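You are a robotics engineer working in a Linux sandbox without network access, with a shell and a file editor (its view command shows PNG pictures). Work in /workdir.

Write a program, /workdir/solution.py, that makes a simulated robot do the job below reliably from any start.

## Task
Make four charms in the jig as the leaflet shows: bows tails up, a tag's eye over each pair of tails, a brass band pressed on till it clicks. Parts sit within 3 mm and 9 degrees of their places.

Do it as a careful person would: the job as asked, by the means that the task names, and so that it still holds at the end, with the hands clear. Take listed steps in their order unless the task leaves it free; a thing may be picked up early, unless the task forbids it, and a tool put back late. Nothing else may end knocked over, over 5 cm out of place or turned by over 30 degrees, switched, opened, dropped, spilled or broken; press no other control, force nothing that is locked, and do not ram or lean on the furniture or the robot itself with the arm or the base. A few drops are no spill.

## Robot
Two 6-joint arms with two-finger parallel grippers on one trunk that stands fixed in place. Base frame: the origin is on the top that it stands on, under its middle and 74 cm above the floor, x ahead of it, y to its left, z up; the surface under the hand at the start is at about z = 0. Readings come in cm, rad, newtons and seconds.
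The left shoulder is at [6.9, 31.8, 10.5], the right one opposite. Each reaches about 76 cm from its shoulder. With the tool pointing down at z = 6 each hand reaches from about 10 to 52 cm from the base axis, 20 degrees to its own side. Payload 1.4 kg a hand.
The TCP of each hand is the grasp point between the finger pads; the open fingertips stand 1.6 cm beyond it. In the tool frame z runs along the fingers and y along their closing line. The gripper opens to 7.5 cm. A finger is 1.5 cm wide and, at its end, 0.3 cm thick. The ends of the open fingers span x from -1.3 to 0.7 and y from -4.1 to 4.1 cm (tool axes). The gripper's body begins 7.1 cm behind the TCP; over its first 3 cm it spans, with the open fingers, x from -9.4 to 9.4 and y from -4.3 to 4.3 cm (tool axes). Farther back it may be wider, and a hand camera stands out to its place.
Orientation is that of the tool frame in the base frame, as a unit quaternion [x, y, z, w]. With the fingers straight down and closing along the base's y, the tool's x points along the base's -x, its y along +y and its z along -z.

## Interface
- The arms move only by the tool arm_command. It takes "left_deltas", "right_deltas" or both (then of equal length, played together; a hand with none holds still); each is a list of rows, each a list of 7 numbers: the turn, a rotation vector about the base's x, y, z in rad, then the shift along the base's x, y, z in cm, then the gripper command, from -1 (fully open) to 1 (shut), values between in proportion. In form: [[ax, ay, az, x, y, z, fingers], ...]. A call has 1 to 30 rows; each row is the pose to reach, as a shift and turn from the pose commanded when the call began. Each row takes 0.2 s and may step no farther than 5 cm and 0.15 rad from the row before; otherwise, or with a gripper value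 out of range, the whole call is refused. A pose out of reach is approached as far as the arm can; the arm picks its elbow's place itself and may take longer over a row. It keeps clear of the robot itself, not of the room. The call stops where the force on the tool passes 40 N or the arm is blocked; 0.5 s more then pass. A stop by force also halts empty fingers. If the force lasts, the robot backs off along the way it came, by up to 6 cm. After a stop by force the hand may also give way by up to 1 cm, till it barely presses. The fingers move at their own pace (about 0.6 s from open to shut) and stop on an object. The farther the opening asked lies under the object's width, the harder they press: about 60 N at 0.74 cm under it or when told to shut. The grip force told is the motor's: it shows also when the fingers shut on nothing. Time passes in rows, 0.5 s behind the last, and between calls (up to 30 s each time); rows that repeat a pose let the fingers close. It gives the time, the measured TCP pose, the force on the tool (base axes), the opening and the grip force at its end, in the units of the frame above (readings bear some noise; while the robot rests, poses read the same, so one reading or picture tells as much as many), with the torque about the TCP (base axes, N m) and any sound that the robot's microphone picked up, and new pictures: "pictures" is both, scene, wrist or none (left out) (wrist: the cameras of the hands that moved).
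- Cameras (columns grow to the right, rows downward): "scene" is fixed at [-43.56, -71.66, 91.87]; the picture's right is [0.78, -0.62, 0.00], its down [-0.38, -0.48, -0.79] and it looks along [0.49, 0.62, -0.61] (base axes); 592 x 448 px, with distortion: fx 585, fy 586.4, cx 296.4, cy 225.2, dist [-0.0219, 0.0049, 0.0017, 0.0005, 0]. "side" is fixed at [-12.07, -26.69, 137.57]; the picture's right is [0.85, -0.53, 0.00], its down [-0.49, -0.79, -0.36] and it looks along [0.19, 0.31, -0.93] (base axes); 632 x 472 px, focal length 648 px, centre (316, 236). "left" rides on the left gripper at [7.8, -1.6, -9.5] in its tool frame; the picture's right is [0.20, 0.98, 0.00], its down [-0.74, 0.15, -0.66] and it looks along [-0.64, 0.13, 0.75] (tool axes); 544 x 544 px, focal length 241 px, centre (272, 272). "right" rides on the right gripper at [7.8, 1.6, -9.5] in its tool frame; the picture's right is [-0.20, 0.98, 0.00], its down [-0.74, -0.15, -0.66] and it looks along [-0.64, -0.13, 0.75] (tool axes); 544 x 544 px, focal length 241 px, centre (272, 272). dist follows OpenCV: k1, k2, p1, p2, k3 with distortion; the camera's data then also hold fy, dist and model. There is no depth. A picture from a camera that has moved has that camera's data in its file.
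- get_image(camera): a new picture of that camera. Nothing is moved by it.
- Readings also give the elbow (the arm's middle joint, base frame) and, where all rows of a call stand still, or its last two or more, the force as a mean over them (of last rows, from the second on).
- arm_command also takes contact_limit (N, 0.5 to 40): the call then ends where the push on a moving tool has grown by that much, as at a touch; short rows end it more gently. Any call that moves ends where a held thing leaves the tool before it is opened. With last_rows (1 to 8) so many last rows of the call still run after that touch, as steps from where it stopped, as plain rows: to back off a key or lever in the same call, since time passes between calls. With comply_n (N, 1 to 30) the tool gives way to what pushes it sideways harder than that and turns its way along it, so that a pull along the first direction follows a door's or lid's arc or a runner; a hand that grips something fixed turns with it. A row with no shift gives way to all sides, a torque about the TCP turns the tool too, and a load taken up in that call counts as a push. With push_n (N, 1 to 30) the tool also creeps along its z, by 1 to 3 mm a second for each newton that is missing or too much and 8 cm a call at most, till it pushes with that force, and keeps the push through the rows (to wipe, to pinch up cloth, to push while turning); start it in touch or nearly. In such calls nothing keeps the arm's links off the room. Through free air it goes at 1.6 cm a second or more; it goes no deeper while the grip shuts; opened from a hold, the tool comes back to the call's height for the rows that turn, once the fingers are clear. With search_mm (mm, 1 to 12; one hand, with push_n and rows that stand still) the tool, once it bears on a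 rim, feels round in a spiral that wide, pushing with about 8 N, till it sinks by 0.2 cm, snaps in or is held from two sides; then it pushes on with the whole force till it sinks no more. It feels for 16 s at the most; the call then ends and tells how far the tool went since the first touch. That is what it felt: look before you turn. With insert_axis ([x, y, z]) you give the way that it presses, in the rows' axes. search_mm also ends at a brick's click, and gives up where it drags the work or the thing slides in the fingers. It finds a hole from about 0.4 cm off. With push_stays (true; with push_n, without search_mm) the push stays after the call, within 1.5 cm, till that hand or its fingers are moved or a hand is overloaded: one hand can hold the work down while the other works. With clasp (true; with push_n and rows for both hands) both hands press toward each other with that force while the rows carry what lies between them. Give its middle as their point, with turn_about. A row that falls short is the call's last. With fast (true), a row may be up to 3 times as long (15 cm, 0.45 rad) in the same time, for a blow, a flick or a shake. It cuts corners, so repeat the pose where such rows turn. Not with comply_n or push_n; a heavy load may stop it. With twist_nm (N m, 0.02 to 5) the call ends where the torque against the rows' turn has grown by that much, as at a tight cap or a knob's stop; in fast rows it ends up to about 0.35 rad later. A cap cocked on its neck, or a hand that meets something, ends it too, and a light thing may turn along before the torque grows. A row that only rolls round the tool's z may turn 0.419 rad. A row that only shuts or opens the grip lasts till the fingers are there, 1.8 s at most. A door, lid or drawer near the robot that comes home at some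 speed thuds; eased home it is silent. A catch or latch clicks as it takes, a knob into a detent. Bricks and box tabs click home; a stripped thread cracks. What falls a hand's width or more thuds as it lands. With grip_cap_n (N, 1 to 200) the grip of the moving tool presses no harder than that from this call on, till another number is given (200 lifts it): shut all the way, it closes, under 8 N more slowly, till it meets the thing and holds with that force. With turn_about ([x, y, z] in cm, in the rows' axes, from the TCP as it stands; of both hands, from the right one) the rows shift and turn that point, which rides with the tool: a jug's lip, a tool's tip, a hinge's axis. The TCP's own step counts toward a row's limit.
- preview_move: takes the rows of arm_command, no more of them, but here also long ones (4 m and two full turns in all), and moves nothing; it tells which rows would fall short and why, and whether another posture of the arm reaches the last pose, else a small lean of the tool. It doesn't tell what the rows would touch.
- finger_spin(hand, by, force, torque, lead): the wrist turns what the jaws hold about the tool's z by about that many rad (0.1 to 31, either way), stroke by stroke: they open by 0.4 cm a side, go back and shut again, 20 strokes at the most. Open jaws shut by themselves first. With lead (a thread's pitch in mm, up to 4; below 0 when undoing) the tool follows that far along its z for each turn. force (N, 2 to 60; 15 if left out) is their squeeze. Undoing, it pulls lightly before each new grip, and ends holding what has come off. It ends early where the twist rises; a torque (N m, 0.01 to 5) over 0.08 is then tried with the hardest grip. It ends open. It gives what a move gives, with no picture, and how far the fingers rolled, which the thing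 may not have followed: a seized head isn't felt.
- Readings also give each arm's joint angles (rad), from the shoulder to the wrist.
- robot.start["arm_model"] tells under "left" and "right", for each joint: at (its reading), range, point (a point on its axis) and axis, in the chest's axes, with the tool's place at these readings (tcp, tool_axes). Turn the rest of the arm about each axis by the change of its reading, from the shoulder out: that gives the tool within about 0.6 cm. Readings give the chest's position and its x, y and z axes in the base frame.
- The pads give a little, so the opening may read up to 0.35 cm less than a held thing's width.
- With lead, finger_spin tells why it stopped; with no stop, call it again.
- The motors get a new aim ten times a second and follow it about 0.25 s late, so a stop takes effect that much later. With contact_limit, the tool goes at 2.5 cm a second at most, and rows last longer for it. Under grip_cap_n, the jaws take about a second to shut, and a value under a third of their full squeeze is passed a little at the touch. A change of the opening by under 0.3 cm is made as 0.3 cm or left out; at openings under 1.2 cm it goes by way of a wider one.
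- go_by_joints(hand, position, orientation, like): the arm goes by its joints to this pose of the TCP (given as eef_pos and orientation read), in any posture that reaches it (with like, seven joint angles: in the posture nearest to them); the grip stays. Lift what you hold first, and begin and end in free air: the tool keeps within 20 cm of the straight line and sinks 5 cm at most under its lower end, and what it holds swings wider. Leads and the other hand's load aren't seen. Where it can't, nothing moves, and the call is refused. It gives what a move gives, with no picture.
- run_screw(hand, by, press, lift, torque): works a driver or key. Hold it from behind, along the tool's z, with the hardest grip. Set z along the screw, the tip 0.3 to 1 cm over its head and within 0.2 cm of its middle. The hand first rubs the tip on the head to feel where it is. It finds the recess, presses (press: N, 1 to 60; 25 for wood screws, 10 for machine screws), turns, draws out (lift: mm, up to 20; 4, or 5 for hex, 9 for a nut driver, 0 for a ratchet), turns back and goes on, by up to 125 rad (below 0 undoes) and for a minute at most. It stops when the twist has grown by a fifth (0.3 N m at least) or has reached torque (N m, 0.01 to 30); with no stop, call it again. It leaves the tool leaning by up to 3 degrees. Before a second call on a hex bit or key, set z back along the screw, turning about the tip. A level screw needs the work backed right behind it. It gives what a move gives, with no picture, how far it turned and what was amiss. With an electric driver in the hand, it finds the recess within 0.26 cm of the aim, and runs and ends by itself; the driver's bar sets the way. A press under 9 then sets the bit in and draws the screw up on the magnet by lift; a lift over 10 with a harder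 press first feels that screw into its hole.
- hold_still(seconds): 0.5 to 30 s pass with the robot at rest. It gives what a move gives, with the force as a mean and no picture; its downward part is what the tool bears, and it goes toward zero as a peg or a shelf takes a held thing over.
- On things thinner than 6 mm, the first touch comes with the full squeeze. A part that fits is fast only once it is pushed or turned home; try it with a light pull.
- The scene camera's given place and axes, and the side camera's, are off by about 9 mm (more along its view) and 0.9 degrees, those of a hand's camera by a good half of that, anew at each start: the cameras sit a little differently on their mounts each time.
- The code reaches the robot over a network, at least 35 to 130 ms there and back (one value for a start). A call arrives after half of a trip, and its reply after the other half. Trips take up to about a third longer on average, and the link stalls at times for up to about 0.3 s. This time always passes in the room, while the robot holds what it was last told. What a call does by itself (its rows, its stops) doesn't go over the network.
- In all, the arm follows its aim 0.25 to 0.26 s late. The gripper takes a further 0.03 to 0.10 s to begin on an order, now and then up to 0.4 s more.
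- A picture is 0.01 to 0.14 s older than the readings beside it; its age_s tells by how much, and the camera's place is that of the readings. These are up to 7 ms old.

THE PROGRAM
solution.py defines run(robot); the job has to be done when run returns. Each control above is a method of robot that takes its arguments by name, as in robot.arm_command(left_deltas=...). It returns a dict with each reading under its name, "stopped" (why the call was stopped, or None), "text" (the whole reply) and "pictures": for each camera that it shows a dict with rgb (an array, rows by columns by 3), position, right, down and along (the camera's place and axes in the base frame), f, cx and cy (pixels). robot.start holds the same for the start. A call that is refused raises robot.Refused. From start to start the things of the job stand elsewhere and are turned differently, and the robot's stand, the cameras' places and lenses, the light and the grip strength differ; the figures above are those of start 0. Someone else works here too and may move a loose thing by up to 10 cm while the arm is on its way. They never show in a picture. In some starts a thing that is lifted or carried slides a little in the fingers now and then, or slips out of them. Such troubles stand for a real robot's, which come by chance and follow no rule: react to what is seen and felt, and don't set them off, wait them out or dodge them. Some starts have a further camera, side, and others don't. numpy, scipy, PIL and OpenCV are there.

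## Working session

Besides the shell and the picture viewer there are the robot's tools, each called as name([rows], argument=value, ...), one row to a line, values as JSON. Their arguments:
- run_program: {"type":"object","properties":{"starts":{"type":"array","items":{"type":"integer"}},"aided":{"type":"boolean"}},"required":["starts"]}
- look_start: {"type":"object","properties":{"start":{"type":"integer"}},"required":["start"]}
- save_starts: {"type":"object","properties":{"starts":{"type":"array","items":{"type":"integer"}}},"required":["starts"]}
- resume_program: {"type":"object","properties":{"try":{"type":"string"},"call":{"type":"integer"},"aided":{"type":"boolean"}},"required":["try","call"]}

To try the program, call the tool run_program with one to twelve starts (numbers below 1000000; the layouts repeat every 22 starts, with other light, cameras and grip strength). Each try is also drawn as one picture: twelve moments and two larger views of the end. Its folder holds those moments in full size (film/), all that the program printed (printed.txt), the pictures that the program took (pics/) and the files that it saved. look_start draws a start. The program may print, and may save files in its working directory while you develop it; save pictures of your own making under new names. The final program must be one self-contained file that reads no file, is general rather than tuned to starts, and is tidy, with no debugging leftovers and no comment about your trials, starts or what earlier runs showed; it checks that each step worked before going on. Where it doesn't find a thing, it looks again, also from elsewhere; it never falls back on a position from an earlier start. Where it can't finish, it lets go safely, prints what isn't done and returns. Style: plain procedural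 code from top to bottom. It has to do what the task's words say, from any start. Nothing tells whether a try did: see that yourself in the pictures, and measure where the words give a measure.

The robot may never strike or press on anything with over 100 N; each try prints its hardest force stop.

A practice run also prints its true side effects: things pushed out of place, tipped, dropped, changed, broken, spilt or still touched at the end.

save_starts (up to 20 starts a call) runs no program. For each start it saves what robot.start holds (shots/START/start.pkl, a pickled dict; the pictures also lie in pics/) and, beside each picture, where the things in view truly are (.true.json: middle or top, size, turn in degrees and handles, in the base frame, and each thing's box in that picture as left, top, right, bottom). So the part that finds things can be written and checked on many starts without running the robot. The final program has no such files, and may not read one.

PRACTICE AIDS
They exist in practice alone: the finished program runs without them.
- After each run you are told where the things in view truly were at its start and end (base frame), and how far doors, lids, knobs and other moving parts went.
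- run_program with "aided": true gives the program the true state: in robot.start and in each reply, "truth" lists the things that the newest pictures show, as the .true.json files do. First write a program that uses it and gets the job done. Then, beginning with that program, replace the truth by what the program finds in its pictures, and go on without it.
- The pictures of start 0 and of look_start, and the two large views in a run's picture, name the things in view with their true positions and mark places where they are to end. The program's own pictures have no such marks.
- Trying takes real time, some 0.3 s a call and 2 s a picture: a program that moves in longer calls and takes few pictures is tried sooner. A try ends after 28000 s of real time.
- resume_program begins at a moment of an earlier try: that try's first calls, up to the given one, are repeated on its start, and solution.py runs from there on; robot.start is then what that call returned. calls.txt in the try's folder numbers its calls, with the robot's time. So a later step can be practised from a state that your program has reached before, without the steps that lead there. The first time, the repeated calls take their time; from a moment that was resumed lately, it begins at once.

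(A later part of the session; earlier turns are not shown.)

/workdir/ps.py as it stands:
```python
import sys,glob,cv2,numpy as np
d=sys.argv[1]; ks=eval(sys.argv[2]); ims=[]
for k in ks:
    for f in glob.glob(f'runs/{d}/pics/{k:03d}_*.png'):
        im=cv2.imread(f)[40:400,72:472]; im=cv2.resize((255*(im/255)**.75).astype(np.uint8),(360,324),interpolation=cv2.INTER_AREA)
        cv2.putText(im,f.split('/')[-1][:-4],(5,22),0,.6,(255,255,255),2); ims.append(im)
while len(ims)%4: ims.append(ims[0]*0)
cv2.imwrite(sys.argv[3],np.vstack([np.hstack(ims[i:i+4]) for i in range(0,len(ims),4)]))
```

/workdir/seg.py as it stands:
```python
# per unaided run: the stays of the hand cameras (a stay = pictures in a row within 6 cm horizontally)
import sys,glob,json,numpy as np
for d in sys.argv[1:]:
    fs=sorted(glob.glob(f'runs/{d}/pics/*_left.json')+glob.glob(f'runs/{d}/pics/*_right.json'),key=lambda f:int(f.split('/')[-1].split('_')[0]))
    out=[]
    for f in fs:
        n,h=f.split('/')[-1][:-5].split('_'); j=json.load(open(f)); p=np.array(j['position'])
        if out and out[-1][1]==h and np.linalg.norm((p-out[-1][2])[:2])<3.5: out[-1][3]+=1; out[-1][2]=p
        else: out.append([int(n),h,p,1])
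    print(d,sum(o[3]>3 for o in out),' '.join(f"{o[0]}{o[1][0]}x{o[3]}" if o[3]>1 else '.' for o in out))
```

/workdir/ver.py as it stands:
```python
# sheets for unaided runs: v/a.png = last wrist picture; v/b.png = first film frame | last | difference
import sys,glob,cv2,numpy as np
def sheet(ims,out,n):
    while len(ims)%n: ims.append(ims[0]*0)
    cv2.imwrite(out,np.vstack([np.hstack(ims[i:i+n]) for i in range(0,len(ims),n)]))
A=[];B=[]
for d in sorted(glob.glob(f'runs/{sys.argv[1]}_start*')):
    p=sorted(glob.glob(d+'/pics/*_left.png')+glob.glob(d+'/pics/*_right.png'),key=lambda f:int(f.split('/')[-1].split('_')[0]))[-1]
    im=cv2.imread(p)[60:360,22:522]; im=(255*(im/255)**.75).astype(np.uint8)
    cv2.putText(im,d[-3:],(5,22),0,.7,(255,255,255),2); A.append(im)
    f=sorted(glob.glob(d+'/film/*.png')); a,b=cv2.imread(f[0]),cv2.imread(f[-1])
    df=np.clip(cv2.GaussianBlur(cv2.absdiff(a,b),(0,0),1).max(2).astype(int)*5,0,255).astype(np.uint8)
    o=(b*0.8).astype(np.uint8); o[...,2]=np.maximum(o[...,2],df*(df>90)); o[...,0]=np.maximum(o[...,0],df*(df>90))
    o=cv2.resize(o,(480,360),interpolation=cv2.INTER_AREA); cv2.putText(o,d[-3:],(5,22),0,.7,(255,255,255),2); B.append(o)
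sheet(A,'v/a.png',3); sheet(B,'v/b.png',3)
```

run_program(starts=[158,159,160,161,162,163,164,165,166,167,168,169])

```text
start 158: the program ran to its end; ended at 357 s after 265 calls; force stops 0; side effects: none; picture: runs/034_start158/film.png
truly, at the start (base frame, cm): stiff-tailed bow middle [27.0, 17.6, 2.8], turned -82.0 degrees; blank tag middle [22.1, -40.2, 2.0], turned -12.0 degrees; stiff-tailed bow middle [28.1, 10.5, 2.8], turned -82.0 degrees; blank tag middle [21.1, -44.5, 2.0], turned -12.0 degrees; stiff-tailed bow middle [33.4, 18.5, 2.8], turned -82.0 degrees; blank tag middle [20.2, -48.8, 2.0], turned -12.0 degrees; stiff-tailed bow middle [34.4, 11.4, 2.8], turned -82.0 degrees; blank tag middle [19.2, -53.1, 2.0], turned -12.0 degrees; brass crimp band middle [36.7, -22.6, 0.5], turned -96.0 degrees; brass crimp band middle [31.8, -25.1, 0.5], turned -37.0 degrees; brass crimp band middle [28.6, -33.3, 0.5], turned 101.0 degrees; brass crimp band middle [31.6, -21.0, 0.5], turned 78.0 degrees; bow holder middle [30.7, 14.5, 0.8], turned -82.0 degrees; red cord cone middle [63.6, 27.0, 8.4], turned -90.0 degrees; tag rest middle [23.6, -47.3, 0.9], turned -102.0 degrees; leaflet middle [53.9, -4.0, 13.3], turned -76.0 degrees
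truly, at the end (base frame, cm): stiff-tailed bow middle [26.9, -5.1, 2.8], turned -90.0 degrees; blank tag middle [25.0, -5.1, 2.8], turned 0.0 degrees; stiff-tailed bow middle [26.9, -11.6, 2.8], turned -90.0 degrees; blank tag middle [25.0, -11.7, 2.8], turned 0.0 degrees; stiff-tailed bow middle [26.9, -24.9, 2.8], turned -90.0 degrees; blank tag middle [25.0, -18.3, 2.8], turned 0.0 degrees; stiff-tailed bow middle [26.9, -18.3, 2.8], turned -90.0 degrees; blank tag middle [25.0, -24.9, 2.8], turned 0.0 degrees; brass crimp band middle [26.9, -18.3, 3.5], turned -98.0 degrees; brass crimp band middle [26.9, -5.1, 3.5], turned -38.0 degrees; brass crimp band middle [26.9, -24.9, 3.5], turned 130.0 degrees; brass crimp band middle [26.9, -11.6, 3.5], turned 84.0 degrees; tag rest middle [23.6, -47.3, 0.9], turned -102.0 degrees; bow holder middle [30.7, 14.5, 0.8], turned -82.0 degrees; red cord cone middle [63.6, 27.0, 8.4], turned -90.0 degrees

start 159: the program ran to its end; ended at 387 s after 272 calls; force stops 0; side effects: none; picture: runs/034_start159/film.png
truly, at the start (base frame, cm): stiff-tailed bow middle [24.5, 36.1, 2.8], turned -65.0 degrees; blank tag middle [22.7, -18.8, 2.0], turned -21.0 degrees; stiff-tailed bow middle [27.5, 29.6, 2.8], turned -65.0 degrees; blank tag middle [21.1, -22.9, 2.0], turned -21.0 degrees; stiff-tailed bow middle [30.3, 38.8, 2.8], turned -65.0 degrees; blank tag middle [19.6, -27.0, 2.0], turned -21.0 degrees; stiff-tailed bow middle [33.3, 32.2, 2.8], turned -65.0 degrees; blank tag middle [18.0, -31.1, 2.0], turned -21.0 degrees; brass crimp band middle [33.1, -5.0, 0.5], turned 41.0 degrees; brass crimp band middle [51.5, -23.9, 0.5], turned 145.0 degrees; brass crimp band middle [36.9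, -24.6, 0.5], turned 9.0 degrees; bow holder middle [28.9, 34.2, 0.8], turned -65.0 degrees; tag rest middle [23.2, -26.0, 0.9], turned -111.0 degrees; leaflet middle [52.3, 6.4, 13.3], turned -98.0 degrees; box of crimp bands middle [63.6, -39.0, 4.0], turned -96.0 degrees; red cord cone middle [63.6, 47.0, 8.4], turned -90.0 degrees
truly, at the end (base frame, cm): stiff-tailed bow middle [26.9, 8.3, 2.8], turned -90.0 degrees; blank tag middle [25.1, 14.9, 2.8], turned 0.0 degrees; stiff-tailed bow middle [26.9, -4.8, 2.8], turned -90.0 degrees; blank tag middle [25.0, 1.7, 2.8], turned 0.0 degrees; stiff-tailed bow middle [26.9, 14.8, 2.8], turned -90.0 degrees; blank tag middle [25.1, 8.3, 2.8], turned 0.0 degrees; stiff-tailed bow middle [26.9, 1.8, 2.8], turned -90.0 degrees; blank tag middle [25.1, -4.9, 2.8], turned 1.0 degrees; brass crimp band middle [26.9, 8.3, 3.5], turned 160.0 degrees; brass crimp band middle [26.9, -4.8, 3.5], turned 160.0 degrees; brass crimp band middle [26.9, 1.8, 3.5], turned 7.0 degrees; brass crimp band middle [26.9, 14.8, 3.5], turned -164.0 degrees; bow holder middle [28.8, 34.2, 0.8], turned -66.0 degrees; tag rest middle [23.2, -26.0, 0.9], turned -111.0 degrees

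start 160: the program ran to its end; ended at 411 s after 296 calls; force stops 0; side effects: none; picture: runs/034_start160/film.png
truly, at the start (base frame, cm): stiff-tailed bow middle [19.3, 14.3, 2.8], turned -77.0 degrees; blank tag middle [16.8, -39.2, 2.0], turned -20.0 degrees; stiff-tailed bow middle [20.8, 7.3, 2.8], turned -77.0 degrees; blank tag middle [15.4, -43.4, 2.0], turned -20.0 degrees; stiff-tailed bow middle [25.5, 15.7, 2.8], turned -77.0 degrees; blank tag middle [13.9, -47.5, 2.0], turned -20.0 degrees; stiff-tailed bow middle [27.1, 8.7, 2.8], turned -77.0 degrees; blank tag middle [12.4, -51.6, 2.0], turned -20.0 degrees; brass crimp band middle [17.8, -64.0, 0.5], turned 11.0 degrees; brass crimp band middle [39.2, -43.9, 0.5], turned -9.0 degrees; brass crimp band middle [33.2, -16.5, 0.5], turned -9.0 degrees; brass crimp band middle [33.2, -19.7, 0.5], turned 120.0 degrees; leaflet middle [57.1, -14.0, 13.3], turned -96.0 degrees; red cord cone middle [63.6, 27.0, 8.4], turned -90.0 degrees; bow holder middle [23.2, 11.5, 0.8], turned -77.0 degrees; tag rest middle [17.4, -46.4, 0.9], turned -110.0 degrees
truly, at the end (base frame, cm): stiff-tailed bow middle [26.9, -18.3, 2.8], turned -90.0 degrees; blank tag middle [25.0, -24.9, 2.8], turned 0.0 degrees; stiff-tailed bow middle [26.9, -5.1, 2.8], turned -90.0 degrees; blank tag middle [25.1, -5.1, 2.8], turned 0.0 degrees; stiff-tailed bow middle [26.9, -11.7, 2.8], turned -90.0 degrees; blank tag middle [25.0, -11.7, 2.8], turned 0.0 degrees; stiff-tailed bow middle [26.9, -24.9, 2.8], turned -90.0 degrees; blank tag middle [25.1, -18.3, 2.8], turned 0.0 degrees; brass crimp band middle [26.9, -24.9, 3.5], turned 97.0 degrees; brass crimp band middle [26.9, -18.3,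 3.5], turned 38.0 degrees; brass crimp band middle [26.9, -5.1, 3.5], turned -24.0 degrees; brass crimp band middle [26.9, -11.7, 3.5], turned 123.0 degrees; tag rest middle [17.4, -46.4, 0.9], turned -110.0 degrees; bow holder middle [23.1, 11.5, 0.8], turned -77.0 degrees; red cord cone middle [63.6, 27.0, 8.4], turned -90.0 degrees

start 161: the program ran to its end; ended at 402 s after 299 calls; force stops 0; side effects: none; picture: runs/034_start161/film.png
truly, at the start (base frame, cm): stiff-tailed bow middle [24.2, 30.9, 2.8], turned -123.0 degrees; blank tag middle [25.4, -29.9, 2.0], turned -23.0 degrees; stiff-tailed bow middle [20.3, 24.8, 2.8], turned -123.0 degrees; blank tag middle [23.7, -34.0, 2.0], turned -23.0 degrees; stiff-tailed bow middle [29.6, 27.4, 2.8], turned -123.0 degrees; blank tag middle [21.9, -38.0, 2.0], turned -23.0 degrees; stiff-tailed bow middle [25.7, 21.3, 2.8], turned -123.0 degrees; blank tag middle [20.2, -42.1, 2.0], turned -23.0 degrees; brass crimp band middle [32.6, -16.9, 0.5], turned 128.0 degrees; brass crimp band middle [9.0, -0.6, 0.5], turned 5.0 degrees; brass crimp band middle [27.1, -22.9, 0.5], turned -92.0 degrees; brass crimp band middle [41.4, -49.4, 0.5], turned 38.0 degrees; leaflet middle [49.9, -9.9, 13.3], turned -94.0 degrees; bow holder middle [25.0, 26.1, 0.8], turned -123.0 degrees; tag rest middle [25.6, -37.2, 0.9], turned -113.0 degrees; red cord cone middle [63.6, 37.0, 8.4], turned -90.0 degrees
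truly, at the end (base frame, cm): stiff-tailed bow middle [26.9, -8.3, 2.8], turned -90.0 degrees; blank tag middle [25.0, -8.3, 2.8], turned -1.0 degrees; stiff-tailed bow middle [26.9, -14.8, 2.8], turned -90.0 degrees; blank tag middle [25.0, 5.0, 2.8], turned 0.0 degrees; stiff-tailed bow middle [26.9, -1.6, 2.8], turned -90.0 degrees; blank tag middle [25.1, -14.9, 2.8], turned 0.0 degrees; stiff-tailed bow middle [26.9, 5.0, 2.8], turned -90.0 degrees; blank tag middle [25.0, -1.6, 2.8], turned 0.0 degrees; brass crimp band middle [26.9, -1.6, 3.5], turned 112.0 degrees; brass crimp band middle [26.9, -14.8, 3.5], turned -22.0 degrees; brass crimp band middle [26.9, 5.0, 3.5], turned -113.0 degrees; brass crimp band middle [26.9, -8.3, 3.5], turned 82.0 degrees; tag rest middle [25.6, -37.2, 0.9], turned -113.0 degrees; bow holder middle [25.0, 26.1, 0.8], turned -123.0 degrees; red cord cone middle [63.6, 37.0, 8.4], turned -90.0 degrees

start 162: the program ran to its end; ended at 362 s after 255 calls; force stops 0; side effects: none; picture: runs/034_start162/film.png
truly, at the start (base frame, cm): stiff-tailed bow middle [26.9, 47.4, 2.8], turned -116.0 degrees; blank tag middle [12.3, -5.7, 2.0], turned 3.0 degrees; stiff-tailed bow middle [23.8, 40.9, 2.8], turned -116.0 degrees; blank tag middle [12.6, -10.1, 2.0], turned 3.0 degrees; stiff-tailed bow middle [32.7, 44.7, 2.8], turned -116.0 degrees; blank tag middle [12.8, -14.5, 2.0], turned 3.0 degrees; stiff-tailed bow middle [29.6, 38.2, 2.8], turned -116.0 degrees; blank tag middle [13.0, -18.9, 2.0], turned 3.0 degrees; brass crimp band middle [35.7, 5.5, 0.5], turned 36.0 degrees; brass crimp band middle [35.3, 23.6, 0.5], turned -177.0 degrees; brass crimp band middle [33.2, -2.2, 0.5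], turned -171.0 degrees; brass crimp band middle [36.0, -18.5, 0.5], turned 76.0 degrees; bow holder middle [28.2, 42.8, 0.8], turned -116.0 degrees; box of crimp bands middle [63.6, -29.0, 4.0], turned -96.0 degrees; leaflet middle [56.3, 7.4, 13.3], turned -104.0 degrees; tag rest middle [15.7, -12.1, 0.9], turned -87.0 degrees
truly, at the end (base frame, cm): stiff-tailed bow middle [26.9, 5.1, 2.8], turned -90.0 degrees; blank tag middle [25.1, 24.9, 2.8], turned 0.0 degrees; stiff-tailed bow middle [26.9, 11.7, 2.8], turned -90.0 degrees; blank tag middle [25.0, 18.3, 2.8], turned 0.0 degrees; stiff-tailed bow middle [26.9, 18.3, 2.8], turned -90.0 degrees; blank tag middle [25.0, 11.7, 2.8], turned 1.0 degrees; stiff-tailed bow middle [26.9, 24.9, 2.8], turned -90.0 degrees; blank tag middle [25.1, 5.2, 2.8], turned 0.0 degrees; brass crimp band middle [26.9, 18.3, 3.5], turned 64.0 degrees; brass crimp band middle [26.9, 24.9, 3.5], turned -175.0 degrees; brass crimp band middle [26.9, 11.7, 3.5], turned -96.0 degrees; brass crimp band middle [26.9, 5.1, 3.5], turned 50.0 degrees; bow holder middle [28.2, 42.7, 0.8], turned -116.0 degrees; tag rest middle [15.7, -12.1, 0.9], turned -87.0 degrees; dish middle [27.1, -86.0, 1.3], turned 0.0 degrees

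start 163: the program ran to its end; ended at 486 s after 344 calls; force stops 0; side effects: none; picture: runs/034_start163/film.png
truly, at the start (base frame, cm): stiff-tailed bow middle [18.4, 44.8, 2.8], turned -56.0 degrees; blank tag middle [12.6, -8.6, 2.0], turned 3.0 degrees; stiff-tailed bow middle [22.4, 38.8, 2.8], turned -56.0 degrees; blank tag middle [12.8, -13.0, 2.0], turned 3.0 degrees; stiff-tailed bow middle [23.7, 48.3, 2.8], turned -56.0 degrees; blank tag middle [13.1, -17.4, 2.0], turned 3.0 degrees; stiff-tailed bow middle [27.7, 42.4, 2.8], turned -56.0 degrees; blank tag middle [13.3, -21.8, 2.0], turned 3.0 degrees; brass crimp band middle [5.1, -14.2, 0.5], turned 91.0 degrees; brass crimp band middle [11.8, 16.1, 0.5], turned 12.0 degrees; brass crimp band middle [29.4, 16.6, 0.5], turned -149.0 degrees; brass crimp band middle [36.5, -23.0, 0.5], turned 30.0 degrees; bow holder middle [23.0, 43.6, 0.8], turned -56.0 degrees; box of crimp bands middle [58.6, -29.0, 4.0], turned -96.0 degrees; leaflet middle [44.1, 2.7, 13.3], turned -97.0 degrees; tag rest middle [16.0, -15.0, 0.9], turned -87.0 degrees
truly, at the end (base frame, cm): stiff-tailed bow middle [21.9, 5.2, 2.8], turned -90.0 degrees; blank tag middle [20.0, 24.9, 2.8], turned 0.0 degrees; stiff-tailed bow middle [21.9, 18.3, 2.8], turned -90.0 degrees; blank tag middle [20.0, 18.4, 2.8], turned 0.0 degrees; stiff-tailed bow middle [21.9, 11.8, 2.8], turned -90.0 degrees; blank tag middle [20.0, 11.8, 2.8], turned 0.0 degrees; stiff-tailed bow middle [21.9, 24.9, 2.8], turned -90.0 degrees; blank tag middle [20.0, 5.1, 2.8], turned 0.0 degrees; brass crimp band middle [21.9, 11.8, 3.5], turned 35.0 degrees; brass crimp band middle [21.9, 18.3, 3.5], turned 7.0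 degrees; brass crimp band middle [21.9, 24.9, 3.5], turned -115.0 degrees; brass crimp band middle [21.9, 5.2, 3.5], turned 40.0 degrees; bow holder middle [23.0, 43.6, 0.8], turned -56.0 degrees; tag rest middle [16.0, -15.0, 0.9], turned -87.0 degrees; dish middle [22.1, -86.0, 1.3], turned 0.0 degrees

start 164: the program ran to its end; ended at 390 s after 274 calls; force stops 0; side effects: none; picture: runs/034_start164/film.png
truly, at the start (base frame, cm): stiff-tailed bow middle [7.6, 59.5, 2.8], turned -68.0 degrees; blank tag middle [10.4, 1.4, 2.0], turned 2.0 degrees; stiff-tailed bow middle [10.3, 52.8, 2.8], turned -68.0 degrees; blank tag middle [10.5, -3.0, 2.0], turned 2.0 degrees; stiff-tailed bow middle [13.5, 61.9, 2.8], turned -68.0 degrees; blank tag middle [10.7, -7.4, 2.0], turned 2.0 degrees; stiff-tailed bow middle [16.2, 55.2, 2.8], turned -68.0 degrees; blank tag middle [10.8, -11.8, 2.0], turned 2.0 degrees; brass crimp band middle [26.5, -18.7, 0.5], turned 49.0 degrees; brass crimp band middle [28.6, 4.3, 0.5], turned 0.0 degrees; brass crimp band middle [22.2, 7.7, 0.5], turned -84.0 degrees; brass crimp band middle [18.8, -20.6, 0.5], turned -126.0 degrees; leaflet middle [45.3, 18.9, 13.3], turned -86.0 degrees; box of crimp bands middle [53.6, -19.0, 4.0], turned -96.0 degrees; bow holder middle [11.9, 57.3, 0.8], turned -68.0 degrees; tag rest middle [13.6, -5.1, 0.9], turned -88.0 degrees
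truly, at the end (base frame, cm): stiff-tailed bow middle [16.9, 34.9, 2.8], turned -89.0 degrees; blank tag middle [15.0, 34.9, 2.8], turned 0.0 degrees; stiff-tailed bow middle [16.9, 21.7, 2.8], turned -90.0 degrees; blank tag middle [15.1, 28.3, 2.8], turned 2.0 degrees; stiff-tailed bow middle [16.9, 15.2, 2.8], turned -90.0 degrees; blank tag middle [15.1, 21.7, 2.8], turned -1.0 degrees; stiff-tailed bow middle [16.9, 28.3, 2.8], turned -90.0 degrees; blank tag middle [15.0, 15.2, 2.8], turned 1.0 degrees; brass crimp band middle [16.9, 21.7, 3.5], turned 127.0 degrees; brass crimp band middle [16.9, 34.9, 3.5], turned 14.0 degrees; brass crimp band middle [16.9, 28.3, 3.5], turned 6.0 degrees; brass crimp band middle [16.9, 15.2, 3.5], turned 172.0 degrees; bow holder middle [11.9, 57.3, 0.8], turned -68.0 degrees; dish middle [17.1, -76.0, 1.3], turned 0.0 degrees; tape measure middle [3.6, -77.2, 0.9], turned -90.0 degrees

start 165: the program ran to its end; ended at 405 s after 285 calls; force stops 0; side effects: none; picture: runs/034_start165/film.png
truly, at the start (base frame, cm): stiff-tailed bow middle [12.8, 8.8, 2.8], turned -61.0 degrees; blank tag middle [29.9, -38.0, 2.0], turned 1.0 degrees; stiff-tailed bow middle [16.3, 2.6, 2.8], turned -61.0 degrees; blank tag middle [30.0, -42.4, 2.0], turned 1.0 degrees; stiff-tailed bow middle [18.4, 12.0, 2.8], turned -61.0 degrees; blank tag middle [30.1, -46.8, 2.0], turned 1.0 degrees; stiff-tailed bow middle [21.9, 5.7, 2.8], turned -61.0 degrees; blank tag middle [30.3, -51.2, 2.0], turned 1.0 degrees; brass crimp band middle [36.2, -31.3, 0.5], turned 132.0 degrees; brass crimp band middle [14.2, -9.8, 0.5], turned 106.0 degrees; brass crimp band middle [33.3, -26.5, 0.5], turned 125.0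 degrees; brass crimp band middle [28.9, -24.7, 1.3], turned 66.0 degrees; leaflet middle [51.7, -7.1, 13.3], turned -98.0 degrees; red cord cone middle [63.6, 27.0, 8.4], turned -90.0 degrees; tag rest middle [33.1, -44.5, 0.9], turned -89.0 degrees; bow holder middle [17.4, 7.3, 0.8], turned -61.0 degrees
truly, at the end (base frame, cm): stiff-tailed bow middle [26.9, -18.2, 2.8], turned -90.0 degrees; blank tag middle [25.1, -5.0, 2.8], turned 0.0 degrees; stiff-tailed bow middle [26.9, -11.6, 2.8], turned -90.0 degrees; blank tag middle [25.0, -11.6, 2.8], turned 0.0 degrees; stiff-tailed bow middle [26.9, -24.9, 2.8], turned -90.0 degrees; blank tag middle [25.0, -18.2, 2.8], turned 0.0 degrees; stiff-tailed bow middle [26.9, -5.1, 2.8], turned -90.0 degrees; blank tag middle [25.1, -24.9, 2.8], turned 0.0 degrees; brass crimp band middle [26.9, -11.6, 3.5], turned 173.0 degrees; brass crimp band middle [26.9, -24.9, 3.5], turned 42.0 degrees; brass crimp band middle [26.9, -18.2, 3.5], turned 94.0 degrees; brass crimp band middle [26.9, -5.1, 3.5], turned 67.0 degrees; tag rest middle [33.1, -44.5, 0.9], turned -89.0 degrees; bow holder middle [17.4, 7.3, 0.8], turned -61.0 degrees; red cord cone middle [63.6, 27.0, 8.4], turned -90.0 degrees

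start 166: the program ran to its end; ended at 390 s after 288 calls; force stops 0; side effects: none; picture: runs/034_start166/film.png
truly, at the start (base frame, cm): stiff-tailed bow middle [11.3, 13.4, 2.8], turned -91.0 degrees; blank tag middle [30.5, -37.6, 2.0], turned -13.0 degrees; stiff-tailed bow middle [11.2, 6.2, 2.8], turned -91.0 degrees; blank tag middle [29.5, -41.9, 2.0], turned -13.0 degrees; stiff-tailed bow middle [17.7, 13.3, 2.8], turned -91.0 degrees; blank tag middle [28.6, -46.2, 2.0], turned -13.0 degrees; stiff-tailed bow middle [17.6, 6.1, 2.8], turned -91.0 degrees; blank tag middle [27.6, -50.4, 2.0], turned -13.0 degrees; brass crimp band middle [21.2, -62.8, 0.5], turned 169.0 degrees; brass crimp band middle [25.0, -18.9, 1.3], turned -177.0 degrees; brass crimp band middle [2.0, -53.0, 0.5], turned -68.0 degrees; tag rest middle [32.0, -44.7, 0.9], turned -103.0 degrees; leaflet middle [54.8, -11.9, 13.3], turned -90.0 degrees; red cord cone middle [63.6, 27.0, 8.4], turned -90.0 degrees; bow holder middle [14.4, 9.7, 0.8], turned -91.0 degrees; box of crimp bands middle [63.6, -59.0, 4.0], turned -96.0 degrees
truly, at the end (base frame, cm): stiff-tailed bow middle [26.9, -24.9, 2.8], turned -90.0 degrees; blank tag middle [25.1, -5.1, 2.8], turned 0.0 degrees; stiff-tailed bow middle [26.9, -11.7, 2.8], turned -90.0 degrees; blank tag middle [25.1, -11.7, 2.8], turned 0.0 degrees; stiff-tailed bow middle [26.9, -18.3, 2.8], turned 90.0 degrees; blank tag middle [25.0, -18.3, 2.8], turned -1.0 degrees; stiff-tailed bow middle [26.9, -5.1, 2.8], turned -90.0 degrees; blank tag middle [25.1, -24.9, 2.8], turned -1.0 degrees; brass crimp band middle [26.9, -11.7, 3.5], turned 150.0 degrees; brass crimp band middle [26.9, -24.9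, 3.5], turned -98.0 degrees; brass crimp band middle [26.9, -5.1, 3.5], turned 172.0 degrees; brass crimp band middle [26.9, -18.3, 3.5], turned 38.0 degrees; tag rest middle [32.0, -44.7, 0.9], turned -103.0 degrees; bow holder middle [14.4, 9.7, 0.8], turned -91.0 degrees; red cord cone middle [63.6, 27.0, 8.4], turned -90.0 degrees

start 167: the program ran to its end; ended at 431 s after 297 calls; force stops 0; side effects: none; picture: runs/034_start167/film.png
truly, at the start (base frame, cm): stiff-tailed bow middle [30.3, 56.3, 2.8], turned -123.0 degrees; blank tag middle [12.8, -4.4, 2.0], turned -4.0 degrees; stiff-tailed bow middle [26.4, 50.2, 2.8], turned -123.0 degrees; blank tag middle [12.5, -8.8, 2.0], turned -4.0 degrees; stiff-tailed bow middle [35.7, 52.8, 2.8], turned -123.0 degrees; blank tag middle [12.2, -13.2, 2.0], turned -4.0 degrees; stiff-tailed bow middle [31.8, 46.7, 2.8], turned -123.0 degrees; blank tag middle [11.9, -17.6, 2.0], turned -4.0 degrees; brass crimp band middle [42.0, -12.3, 0.5], turned 44.0 degrees; brass crimp band middle [24.5, 17.8, 1.3], turned -95.0 degrees; brass crimp band middle [41.2, 20.8, 0.5], turned -4.0 degrees; brass crimp band middle [27.5, -0.7, 0.5], turned 139.0 degrees; bow holder middle [31.1, 51.5, 0.8], turned -123.0 degrees; box of crimp bands middle [63.6, -24.0, 4.0], turned -96.0 degrees; tag rest middle [15.3, -11.2, 0.9], turned -94.0 degrees; leaflet middle [55.4, 12.0, 13.3], turned -86.0 degrees
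truly, at the end (base frame, cm): stiff-tailed bow middle [26.9, 10.2, 2.8], turned -90.0 degrees; blank tag middle [25.0, 23.3, 2.8], turned 0.0 degrees; stiff-tailed bow middle [26.9, 16.7, 2.8], turned -90.0 degrees; blank tag middle [25.0, 29.8, 2.8], turned 0.0 degrees; stiff-tailed bow middle [26.9, 23.3, 2.8], turned -90.0 degrees; blank tag middle [25.0, 16.6, 2.8], turned 0.0 degrees; stiff-tailed bow middle [26.9, 29.9, 2.8], turned -90.0 degrees; blank tag middle [25.0, 10.1, 2.8], turned 0.0 degrees; brass crimp band middle [26.9, 10.2, 3.5], turned 53.0 degrees; brass crimp band middle [26.9, 23.3, 3.5], turned -125.0 degrees; brass crimp band middle [26.9, 16.7, 3.5], turned 53.0 degrees; brass crimp band middle [26.9, 29.9, 3.5], turned -159.0 degrees; bow holder middle [31.1, 51.5, 0.8], turned -123.0 degrees; tape measure middle [13.6, -82.2, 0.9], turned -90.0 degrees; dish middle [27.1, -81.0, 1.3], turned 0.0 degrees; tag rest middle [15.3, -11.2, 0.9], turned -94.0 degrees

start 168: the program ran to its end; ended at 438 s after 287 calls; force stops 0; side effects: none; picture: runs/034_start168/film.png
truly, at the start (base frame, cm): stiff-tailed bow middle [11.4, 51.9, 2.8], turned -108.0 degrees; blank tag middle [14.2, -5.1, 2.0], turned -20.0 degrees; stiff-tailed bow middle [9.2, 45.0, 2.8], turned -108.0 degrees; blank tag middle [12.7, -9.2, 2.0], turned -20.0 degrees; stiff-tailed bow middle [17.5, 49.9, 2.8], turned -108.0 degrees; blank tag middle [11.2, -13.4, 2.0], turned -20.0 degrees; stiff-tailed bow middle [15.3, 43.1, 2.8], turned -108.0 degrees; blank tag middle [9.7, -17.5, 2.0], turned -20.0 degrees; brass crimp band middle [32.6, 16.9, 0.5], turned -68.0 degrees; leaflet middle [49.0, 20.7, 13.3], turned -96.0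 degrees; box of crimp bands middle [58.6, -24.0, 4.0], turned -96.0 degrees; tag rest middle [14.8, -12.3, 0.9], turned -110.0 degrees; bow holder middle [13.4, 47.5, 0.8], turned -108.0 degrees; red cord cone middle [58.6, 62.0, 8.4], turned -90.0 degrees
truly, at the end (base frame, cm): stiff-tailed bow middle [21.9, 10.2, 2.8], turned 90.0 degrees; blank tag middle [20.0, 29.9, 2.8], turned 0.0 degrees; stiff-tailed bow middle [21.9, 16.7, 2.8], turned 90.0 degrees; blank tag middle [20.0, 23.3, 2.8], turned 0.0 degrees; stiff-tailed bow middle [21.9, 23.3, 2.8], turned -90.0 degrees; blank tag middle [20.0, 16.7, 2.8], turned 0.0 degrees; stiff-tailed bow middle [21.9, 29.8, 2.8], turned -90.0 degrees; blank tag middle [20.0, 10.1, 2.8], turned -1.0 degrees; bow holder middle [13.3, 47.3, 0.8], turned -108.0 degrees; tape measure middle [8.6, -82.2, 0.9], turned -90.0 degrees; dish middle [22.1, -81.0, 1.3], turned 0.0 degrees; tag rest middle [14.8, -12.3, 0.9], turned -110.0 degrees

start 169: the program ran to its end; ended at 395 s after 272 calls; force stops 0; side effects: none; picture: runs/034_start169/film.png
truly, at the start (base frame, cm): stiff-tailed bow middle [11.8, 19.1, 2.8], turned -127.0 degrees; blank tag middle [22.2, -27.4, 2.0], turned -1.0 degrees; stiff-tailed bow middle [7.4, 13.4, 2.8], turned -127.0 degrees; blank tag middle [22.1, -31.8, 2.0], turned -1.0 degrees; stiff-tailed bow middle [16.9, 15.2, 2.8], turned -127.0 degrees; blank tag middle [22.0, -36.2, 2.0], turned -1.0 degrees; stiff-tailed bow middle [12.5, 9.5, 2.8], turned -127.0 degrees; blank tag middle [21.9, -40.6, 2.0], turned -1.0 degrees; brass crimp band middle [32.7, -14.3, 0.5], turned 95.0 degrees; brass crimp band middle [40.7, -39.1, 0.5], turned 13.0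 degrees; brass crimp band middle [38.4, -26.0, 0.5], turned -61.0 degrees; brass crimp band middle [34.5, 2.0, 0.5], turned -2.0 degrees; tag rest middle [25.1, -34.1, 0.9], turned -91.0 degrees; red cord cone middle [63.6, 37.0, 8.4], turned -90.0 degrees; leaflet middle [58.1, -8.5, 13.3], turned -91.0 degrees; box of crimp bands middle [63.6, -49.0, 4.0], turned -96.0 degrees
truly, at the end (base frame, cm): stiff-tailed bow middle [26.9, -14.9, 2.8], turned 90.0 degrees; blank tag middle [25.0, -1.7, 2.8], turned 0.0 degrees; stiff-tailed bow middle [26.9, -8.3, 2.8], turned -90.0 degrees; blank tag middle [25.0, -14.9, 2.8], turned 0.0 degrees; stiff-tailed bow middle [26.9, 5.0, 2.8], turned -90.0 degrees; blank tag middle [25.1, -8.3, 2.8], turned 1.0 degrees; stiff-tailed bow middle [26.9, -1.7, 2.8], turned -90.0 degrees; blank tag middle [25.1, 4.9, 2.8], turned 0.0 degrees; brass crimp band middle [26.9, 5.0, 3.5], turned 51.0 degrees; brass crimp band middle [26.9, -8.3, 3.5], turned 39.0 degrees; brass crimp band middle [26.9, -1.7, 3.5], turned -50.0 degrees; brass crimp band middle [26.9, -14.9, 3.5], turned -77.0 degrees; tag rest middle [25.1, -34.1, 0.9], turned -91.0 degrees; bow holder middle [12.2, 14.3, 0.8], turned -127.0 degrees; red cord cone middle [63.6, 37.0, 8.4], turned -90.0 degrees
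```

```bash
cd /workdir; cat runs/034_*/printed.txt | head; python3 ver.py 034; python3 seg.py $(cd runs; ls -d 034_*) | cut -c1-330
```

```text
034_start158 24 . . . . . . . . . . 10rx2 13lx7 22lx12 38rx9 49rx11 62rx7 71rx10 95rx9 106rx11 118rx7 126rx9 137rx8 146rx12 159rx7 167rx11 180rx8 188rx14 204rx8 212rx12 225rx7 233rx9 249rx7 257rx10 276rx8 285rx9
034_start159 24 . . . . . . . . . . 10rx2 14lx2 16lx7 25lx10 37lx9 48lx13 64lx7 73lx11 93lx7 101lx11 114lx7 122lx9 133lx8 142lx11 155rx7 163rx17 182rx7 190rx13 204rx7 212rx13 227lx7 235lx9 254rx7 261rx13 286rx7 293rx11
034_start160 24 . . . . . . . . . . 10rx2 13rx8 23rx9 34rx10 46rx14 63rx8 73rx9 . 92rx2 95rx2 97rx2 100rx2 103lx2 106lx2 108lx7 116lx17 137rx7 145rx19 166rx9 176rx11 188rx7 196rx13 210rx7 218rx13 232rx7 240rx13 254rx10 264rx11 281rx7 289rx11 306rx9 315rx13
034_start161 24 . . . . . . . . . . 10rx2 13lx9 24lx10 38rx9 49rx13 64rx9 75rx9 96lx7 104lx12 118lx8 127lx22 152lx9 162lx15 180rx8 188rx13 203rx9 213rx16 230rx7 237rx13 251rx9 261rx9 278rx10 289rx13 307rx8 316rx11
034_start162 24 . . . . . . . . . . 10rx2 13lx2 16lx8 26lx9 37lx7 46lx12 60lx7 69lx10 87lx7 95lx9 106lx7 114lx10 126lx7 134lx9 144lx7 152lx12 165lx7 173lx12 188rx7 195rx12 210lx7 217lx10 233lx9 243lx12 264rx7 271rx11
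034_start163 26 . . . . . . . . . . 10rx2 13lx2 16lx7 25lx12 39lx9 50lx11 63lx9 74lx11 94lx9 105lx17 124lx7 132lx11 145lx7 153lx11 165lx8 174lx13 190rx7 198rx14 213rx7 220rx12 233rx9 243rx2 245rx2 248rx2 250rx2 253lx2 255lx2 258lx2 260lx2 262lx3 266lx8 274lx10 293rx7 300rx11 326rx9 336rx2 339rx2 341rx2 343rx2 347lx2 349lx2 351lx
034_start164 24 . . . . . . . . . . 10rx2 13lx2 16lx7 25lx11 38lx8 48lx12 63lx7 72lx10 88lx8 98lx11 110lx7 118lx11 131lx7 139lx11 151lx8 160lx13 175lx7 182lx13 197lx8 205lx13 219lx8 228lx11 244lx10 255lx9 272rx7 280rx12
034_start165 26 . . . . . . . . . . 11rx2 15rx9 26rx7 35rx7 44rx10 56rx7 65rx12 80rx7 89rx11 107rx8 117rx11 129rx8 139rx9 149rx8 158rx11 170rx9 180rx16 198rx8 207rx12 220rx8 228rx16 246rx8 254rx9 274rx8 282rx11 300rx8 309rx10
034_start166 27 . . . . . . . . . . 10rx2 13rx7 22rx6 29rx7 38rx12 52rx7 61rx11 74rx7 83rx11 103rx10 115rx12 128rx10 140rx10 151rx8 160rx13 175rx7 182rx15 199rx7 206rx13 220rx7 228rx13 242rx9 252rx13 272rx7 280rx9 297rx4 301rx8 310rx10
034_start167 26 . . . . . . . . . . 11rx2 15lx2 17lx7 26lx6 33lx7 42lx11 55lx7 64lx13 80lx7 89lx11 110lx10 121lx13 136lx7 144lx13 159lx9 169lx9 179lx7 187lx11 199lx7 207lx11 220rx7 227rx14 244lx8 252lx9 267lx8 276lx12 297rx7 305rx14
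034_start168 24 . . . . . . . . . . 10rx2 14lx2 16lx7 25lx12 39lx7 48lx13 64lx8 74lx9 90lx7 99lx11 111lx7 119lx10 131lx7 139lx10 151lx7 158lx16 176lx8 185lx13 199lx7 207lx11 219lx7 227lx9 244lx9 254lx10 . 272rx2 275rx2 277rx2 279rx2 282lx2 284lx2 287lx2 289lx2 292rx9 302rx12
034_start169 24 . . . . . . . . . . 10rx2 14lx2 16lx7 25lx9 38rx7 46rx12 61rx7 70rx10 99lx7 107lx9 119rx7 127rx11 139rx8 148rx18 168rx7 176rx14 191rx7 199rx12 212rx7 220rx13 234rx7 241rx9 259rx7 266rx11 284rx7 292rx10
```

View /workdir/v/a.png

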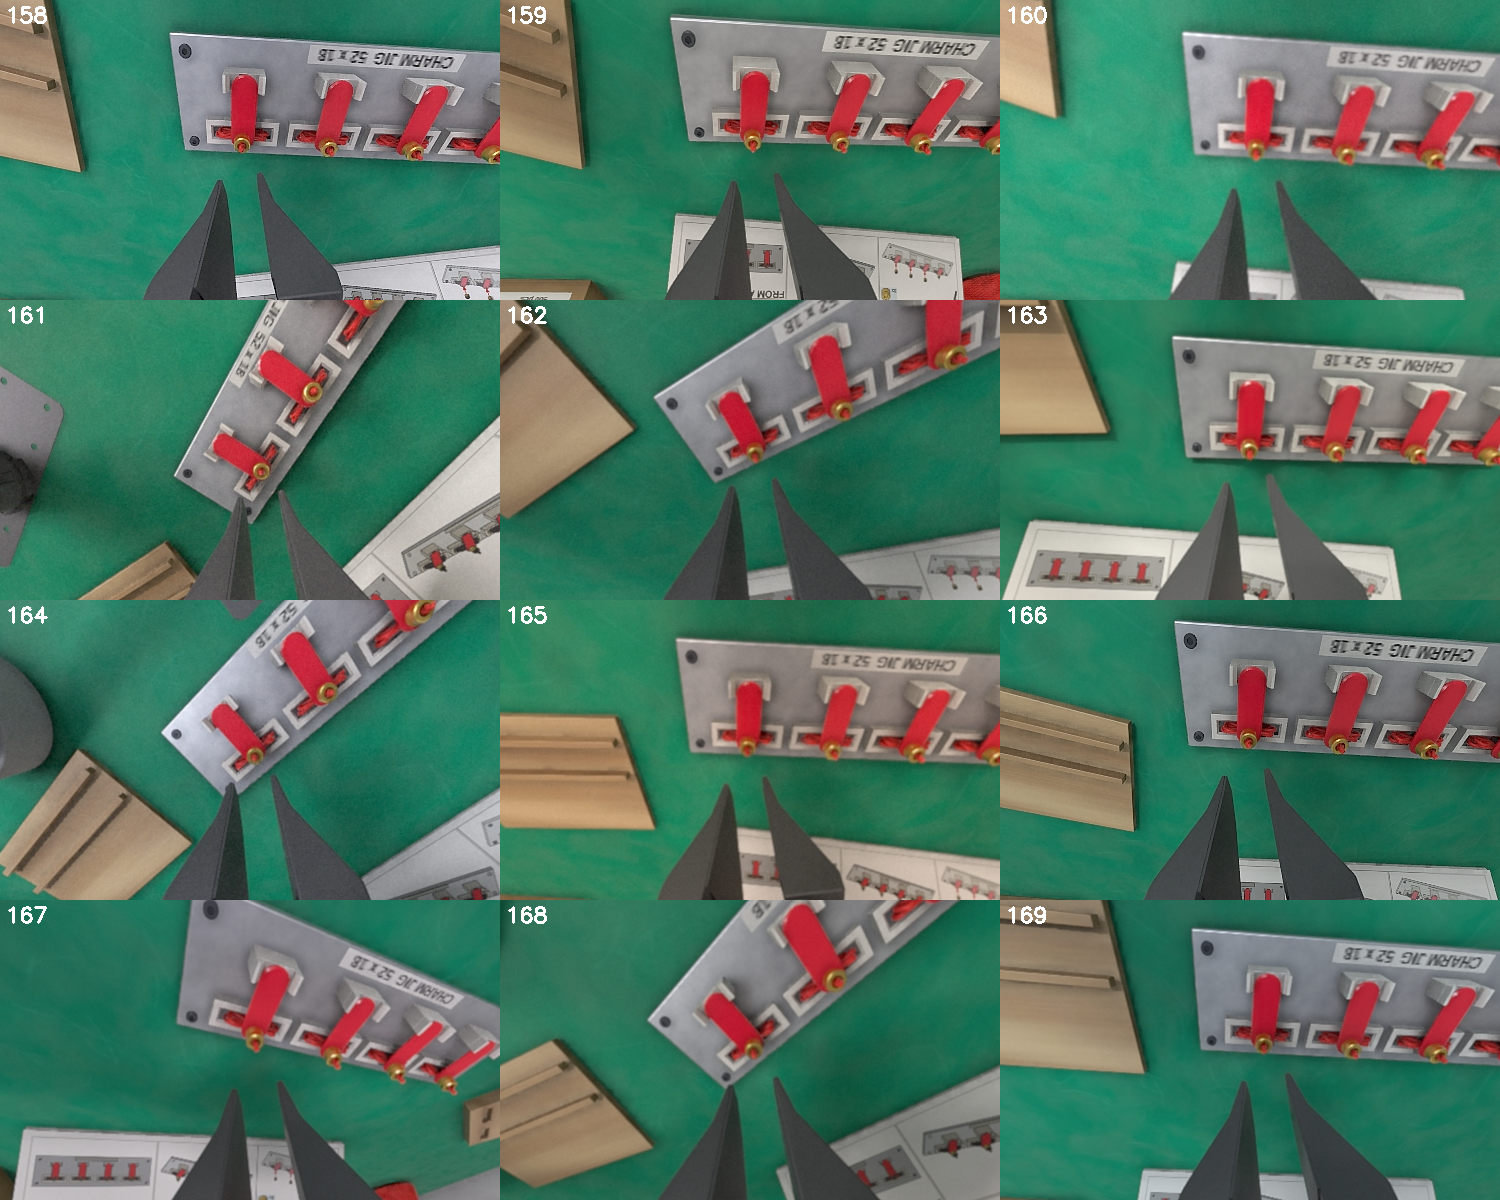

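View /workdir/v/b.png

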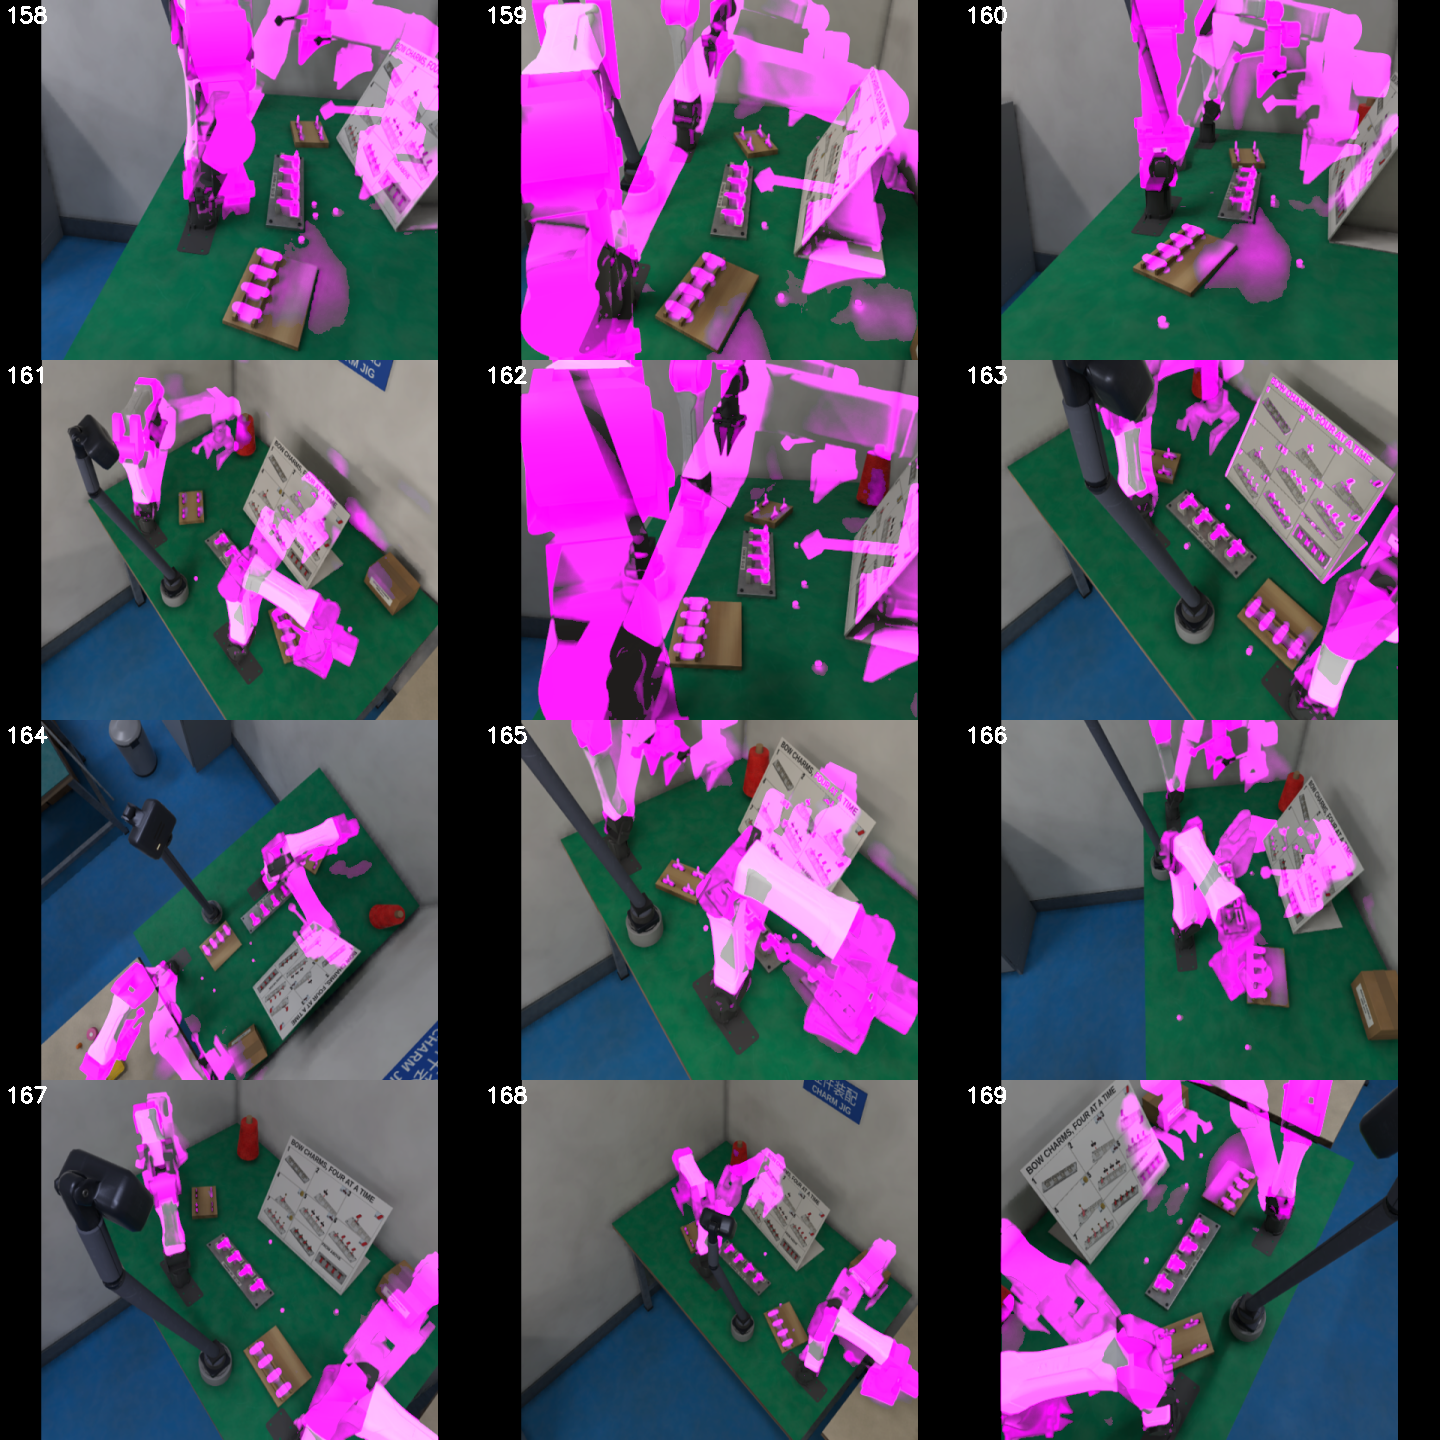

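```bash
cd /workdir; python3 - <<'E'
import cv2,glob,numpy as np
fs=sorted(glob.glob('runs/034_start163/film/*.png')); a=cv2.imread(fs[0]); print(a.shape)
H,W=a.shape[:2]; s=W/480
for x0,y0,x1,y1 in((290,15,340,45),(275,95,300,120)):
    x0,y0,x1,y1=(int(v*s) for v in(x0,y0,x1,y1)); t=a[y0:y1,x0:x1]; out=[]
    for f in fs:
        r=cv2.matchTemplate(cv2.imread(f)[y0-12:y1+12,x0-12:x1+12],t,cv2.TM_CCOEFF_NORMED); _,m,_,p=cv2.minMaxLoc(r); out.append(f"{f.split('_')[-1][:-4]}:{p[0]-12},{p[1]-12}({m:.1f})")
    print(*out)
E
python3 seg.py 034_start163 | cut -c300-; python3 ps.py 034_start163 "[233,235,238,239,240,241,242,262,264,266,270,326,330,331,332,333,334,335,355,357]" v/a.png; python3 ps.py 034_start160 "[89,90,91,108,112]" v/b.png;  ls runs/034_start160/pics | grep png | awk -F_ '$1>=80 && $1<=95 {printf "%s ",$0}'
```

```text
(400, 640, 3)
0s:0,0(1.0) 31s:0,0(1.0) 55s:0,0(0.9) 84s:12,8(0.4) 107s:0,0(1.0) 135s:0,0(0.9) 165s:0,0(0.9) 205s:0,0(0.9) 256s:0,0(0.8) 322s:0,0(1.0) 397s:0,0(0.9) 486s:-2,-1(0.9)
0s:0,0(1.0) 31s:0,0(1.0) 55s:-3,-3(0.9) 84s:7,7(0.9) 107s:0,0(1.0) 135s:0,0(0.9) 165s:12,12(0.6) 205s:0,0(1.0) 256s:-7,-7(0.4) 322s:7,7(0.9) 397s:12,-12(0.5) 486s:-1,-1(1.0)
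1rx2 343rx2 347lx2 349lx2 351lx2 354lx2 357rx7 364rx10
087_right.png 088_right.png 090_right.png 091_right.png 092_right.png 094_right.png 095_right.png 
```

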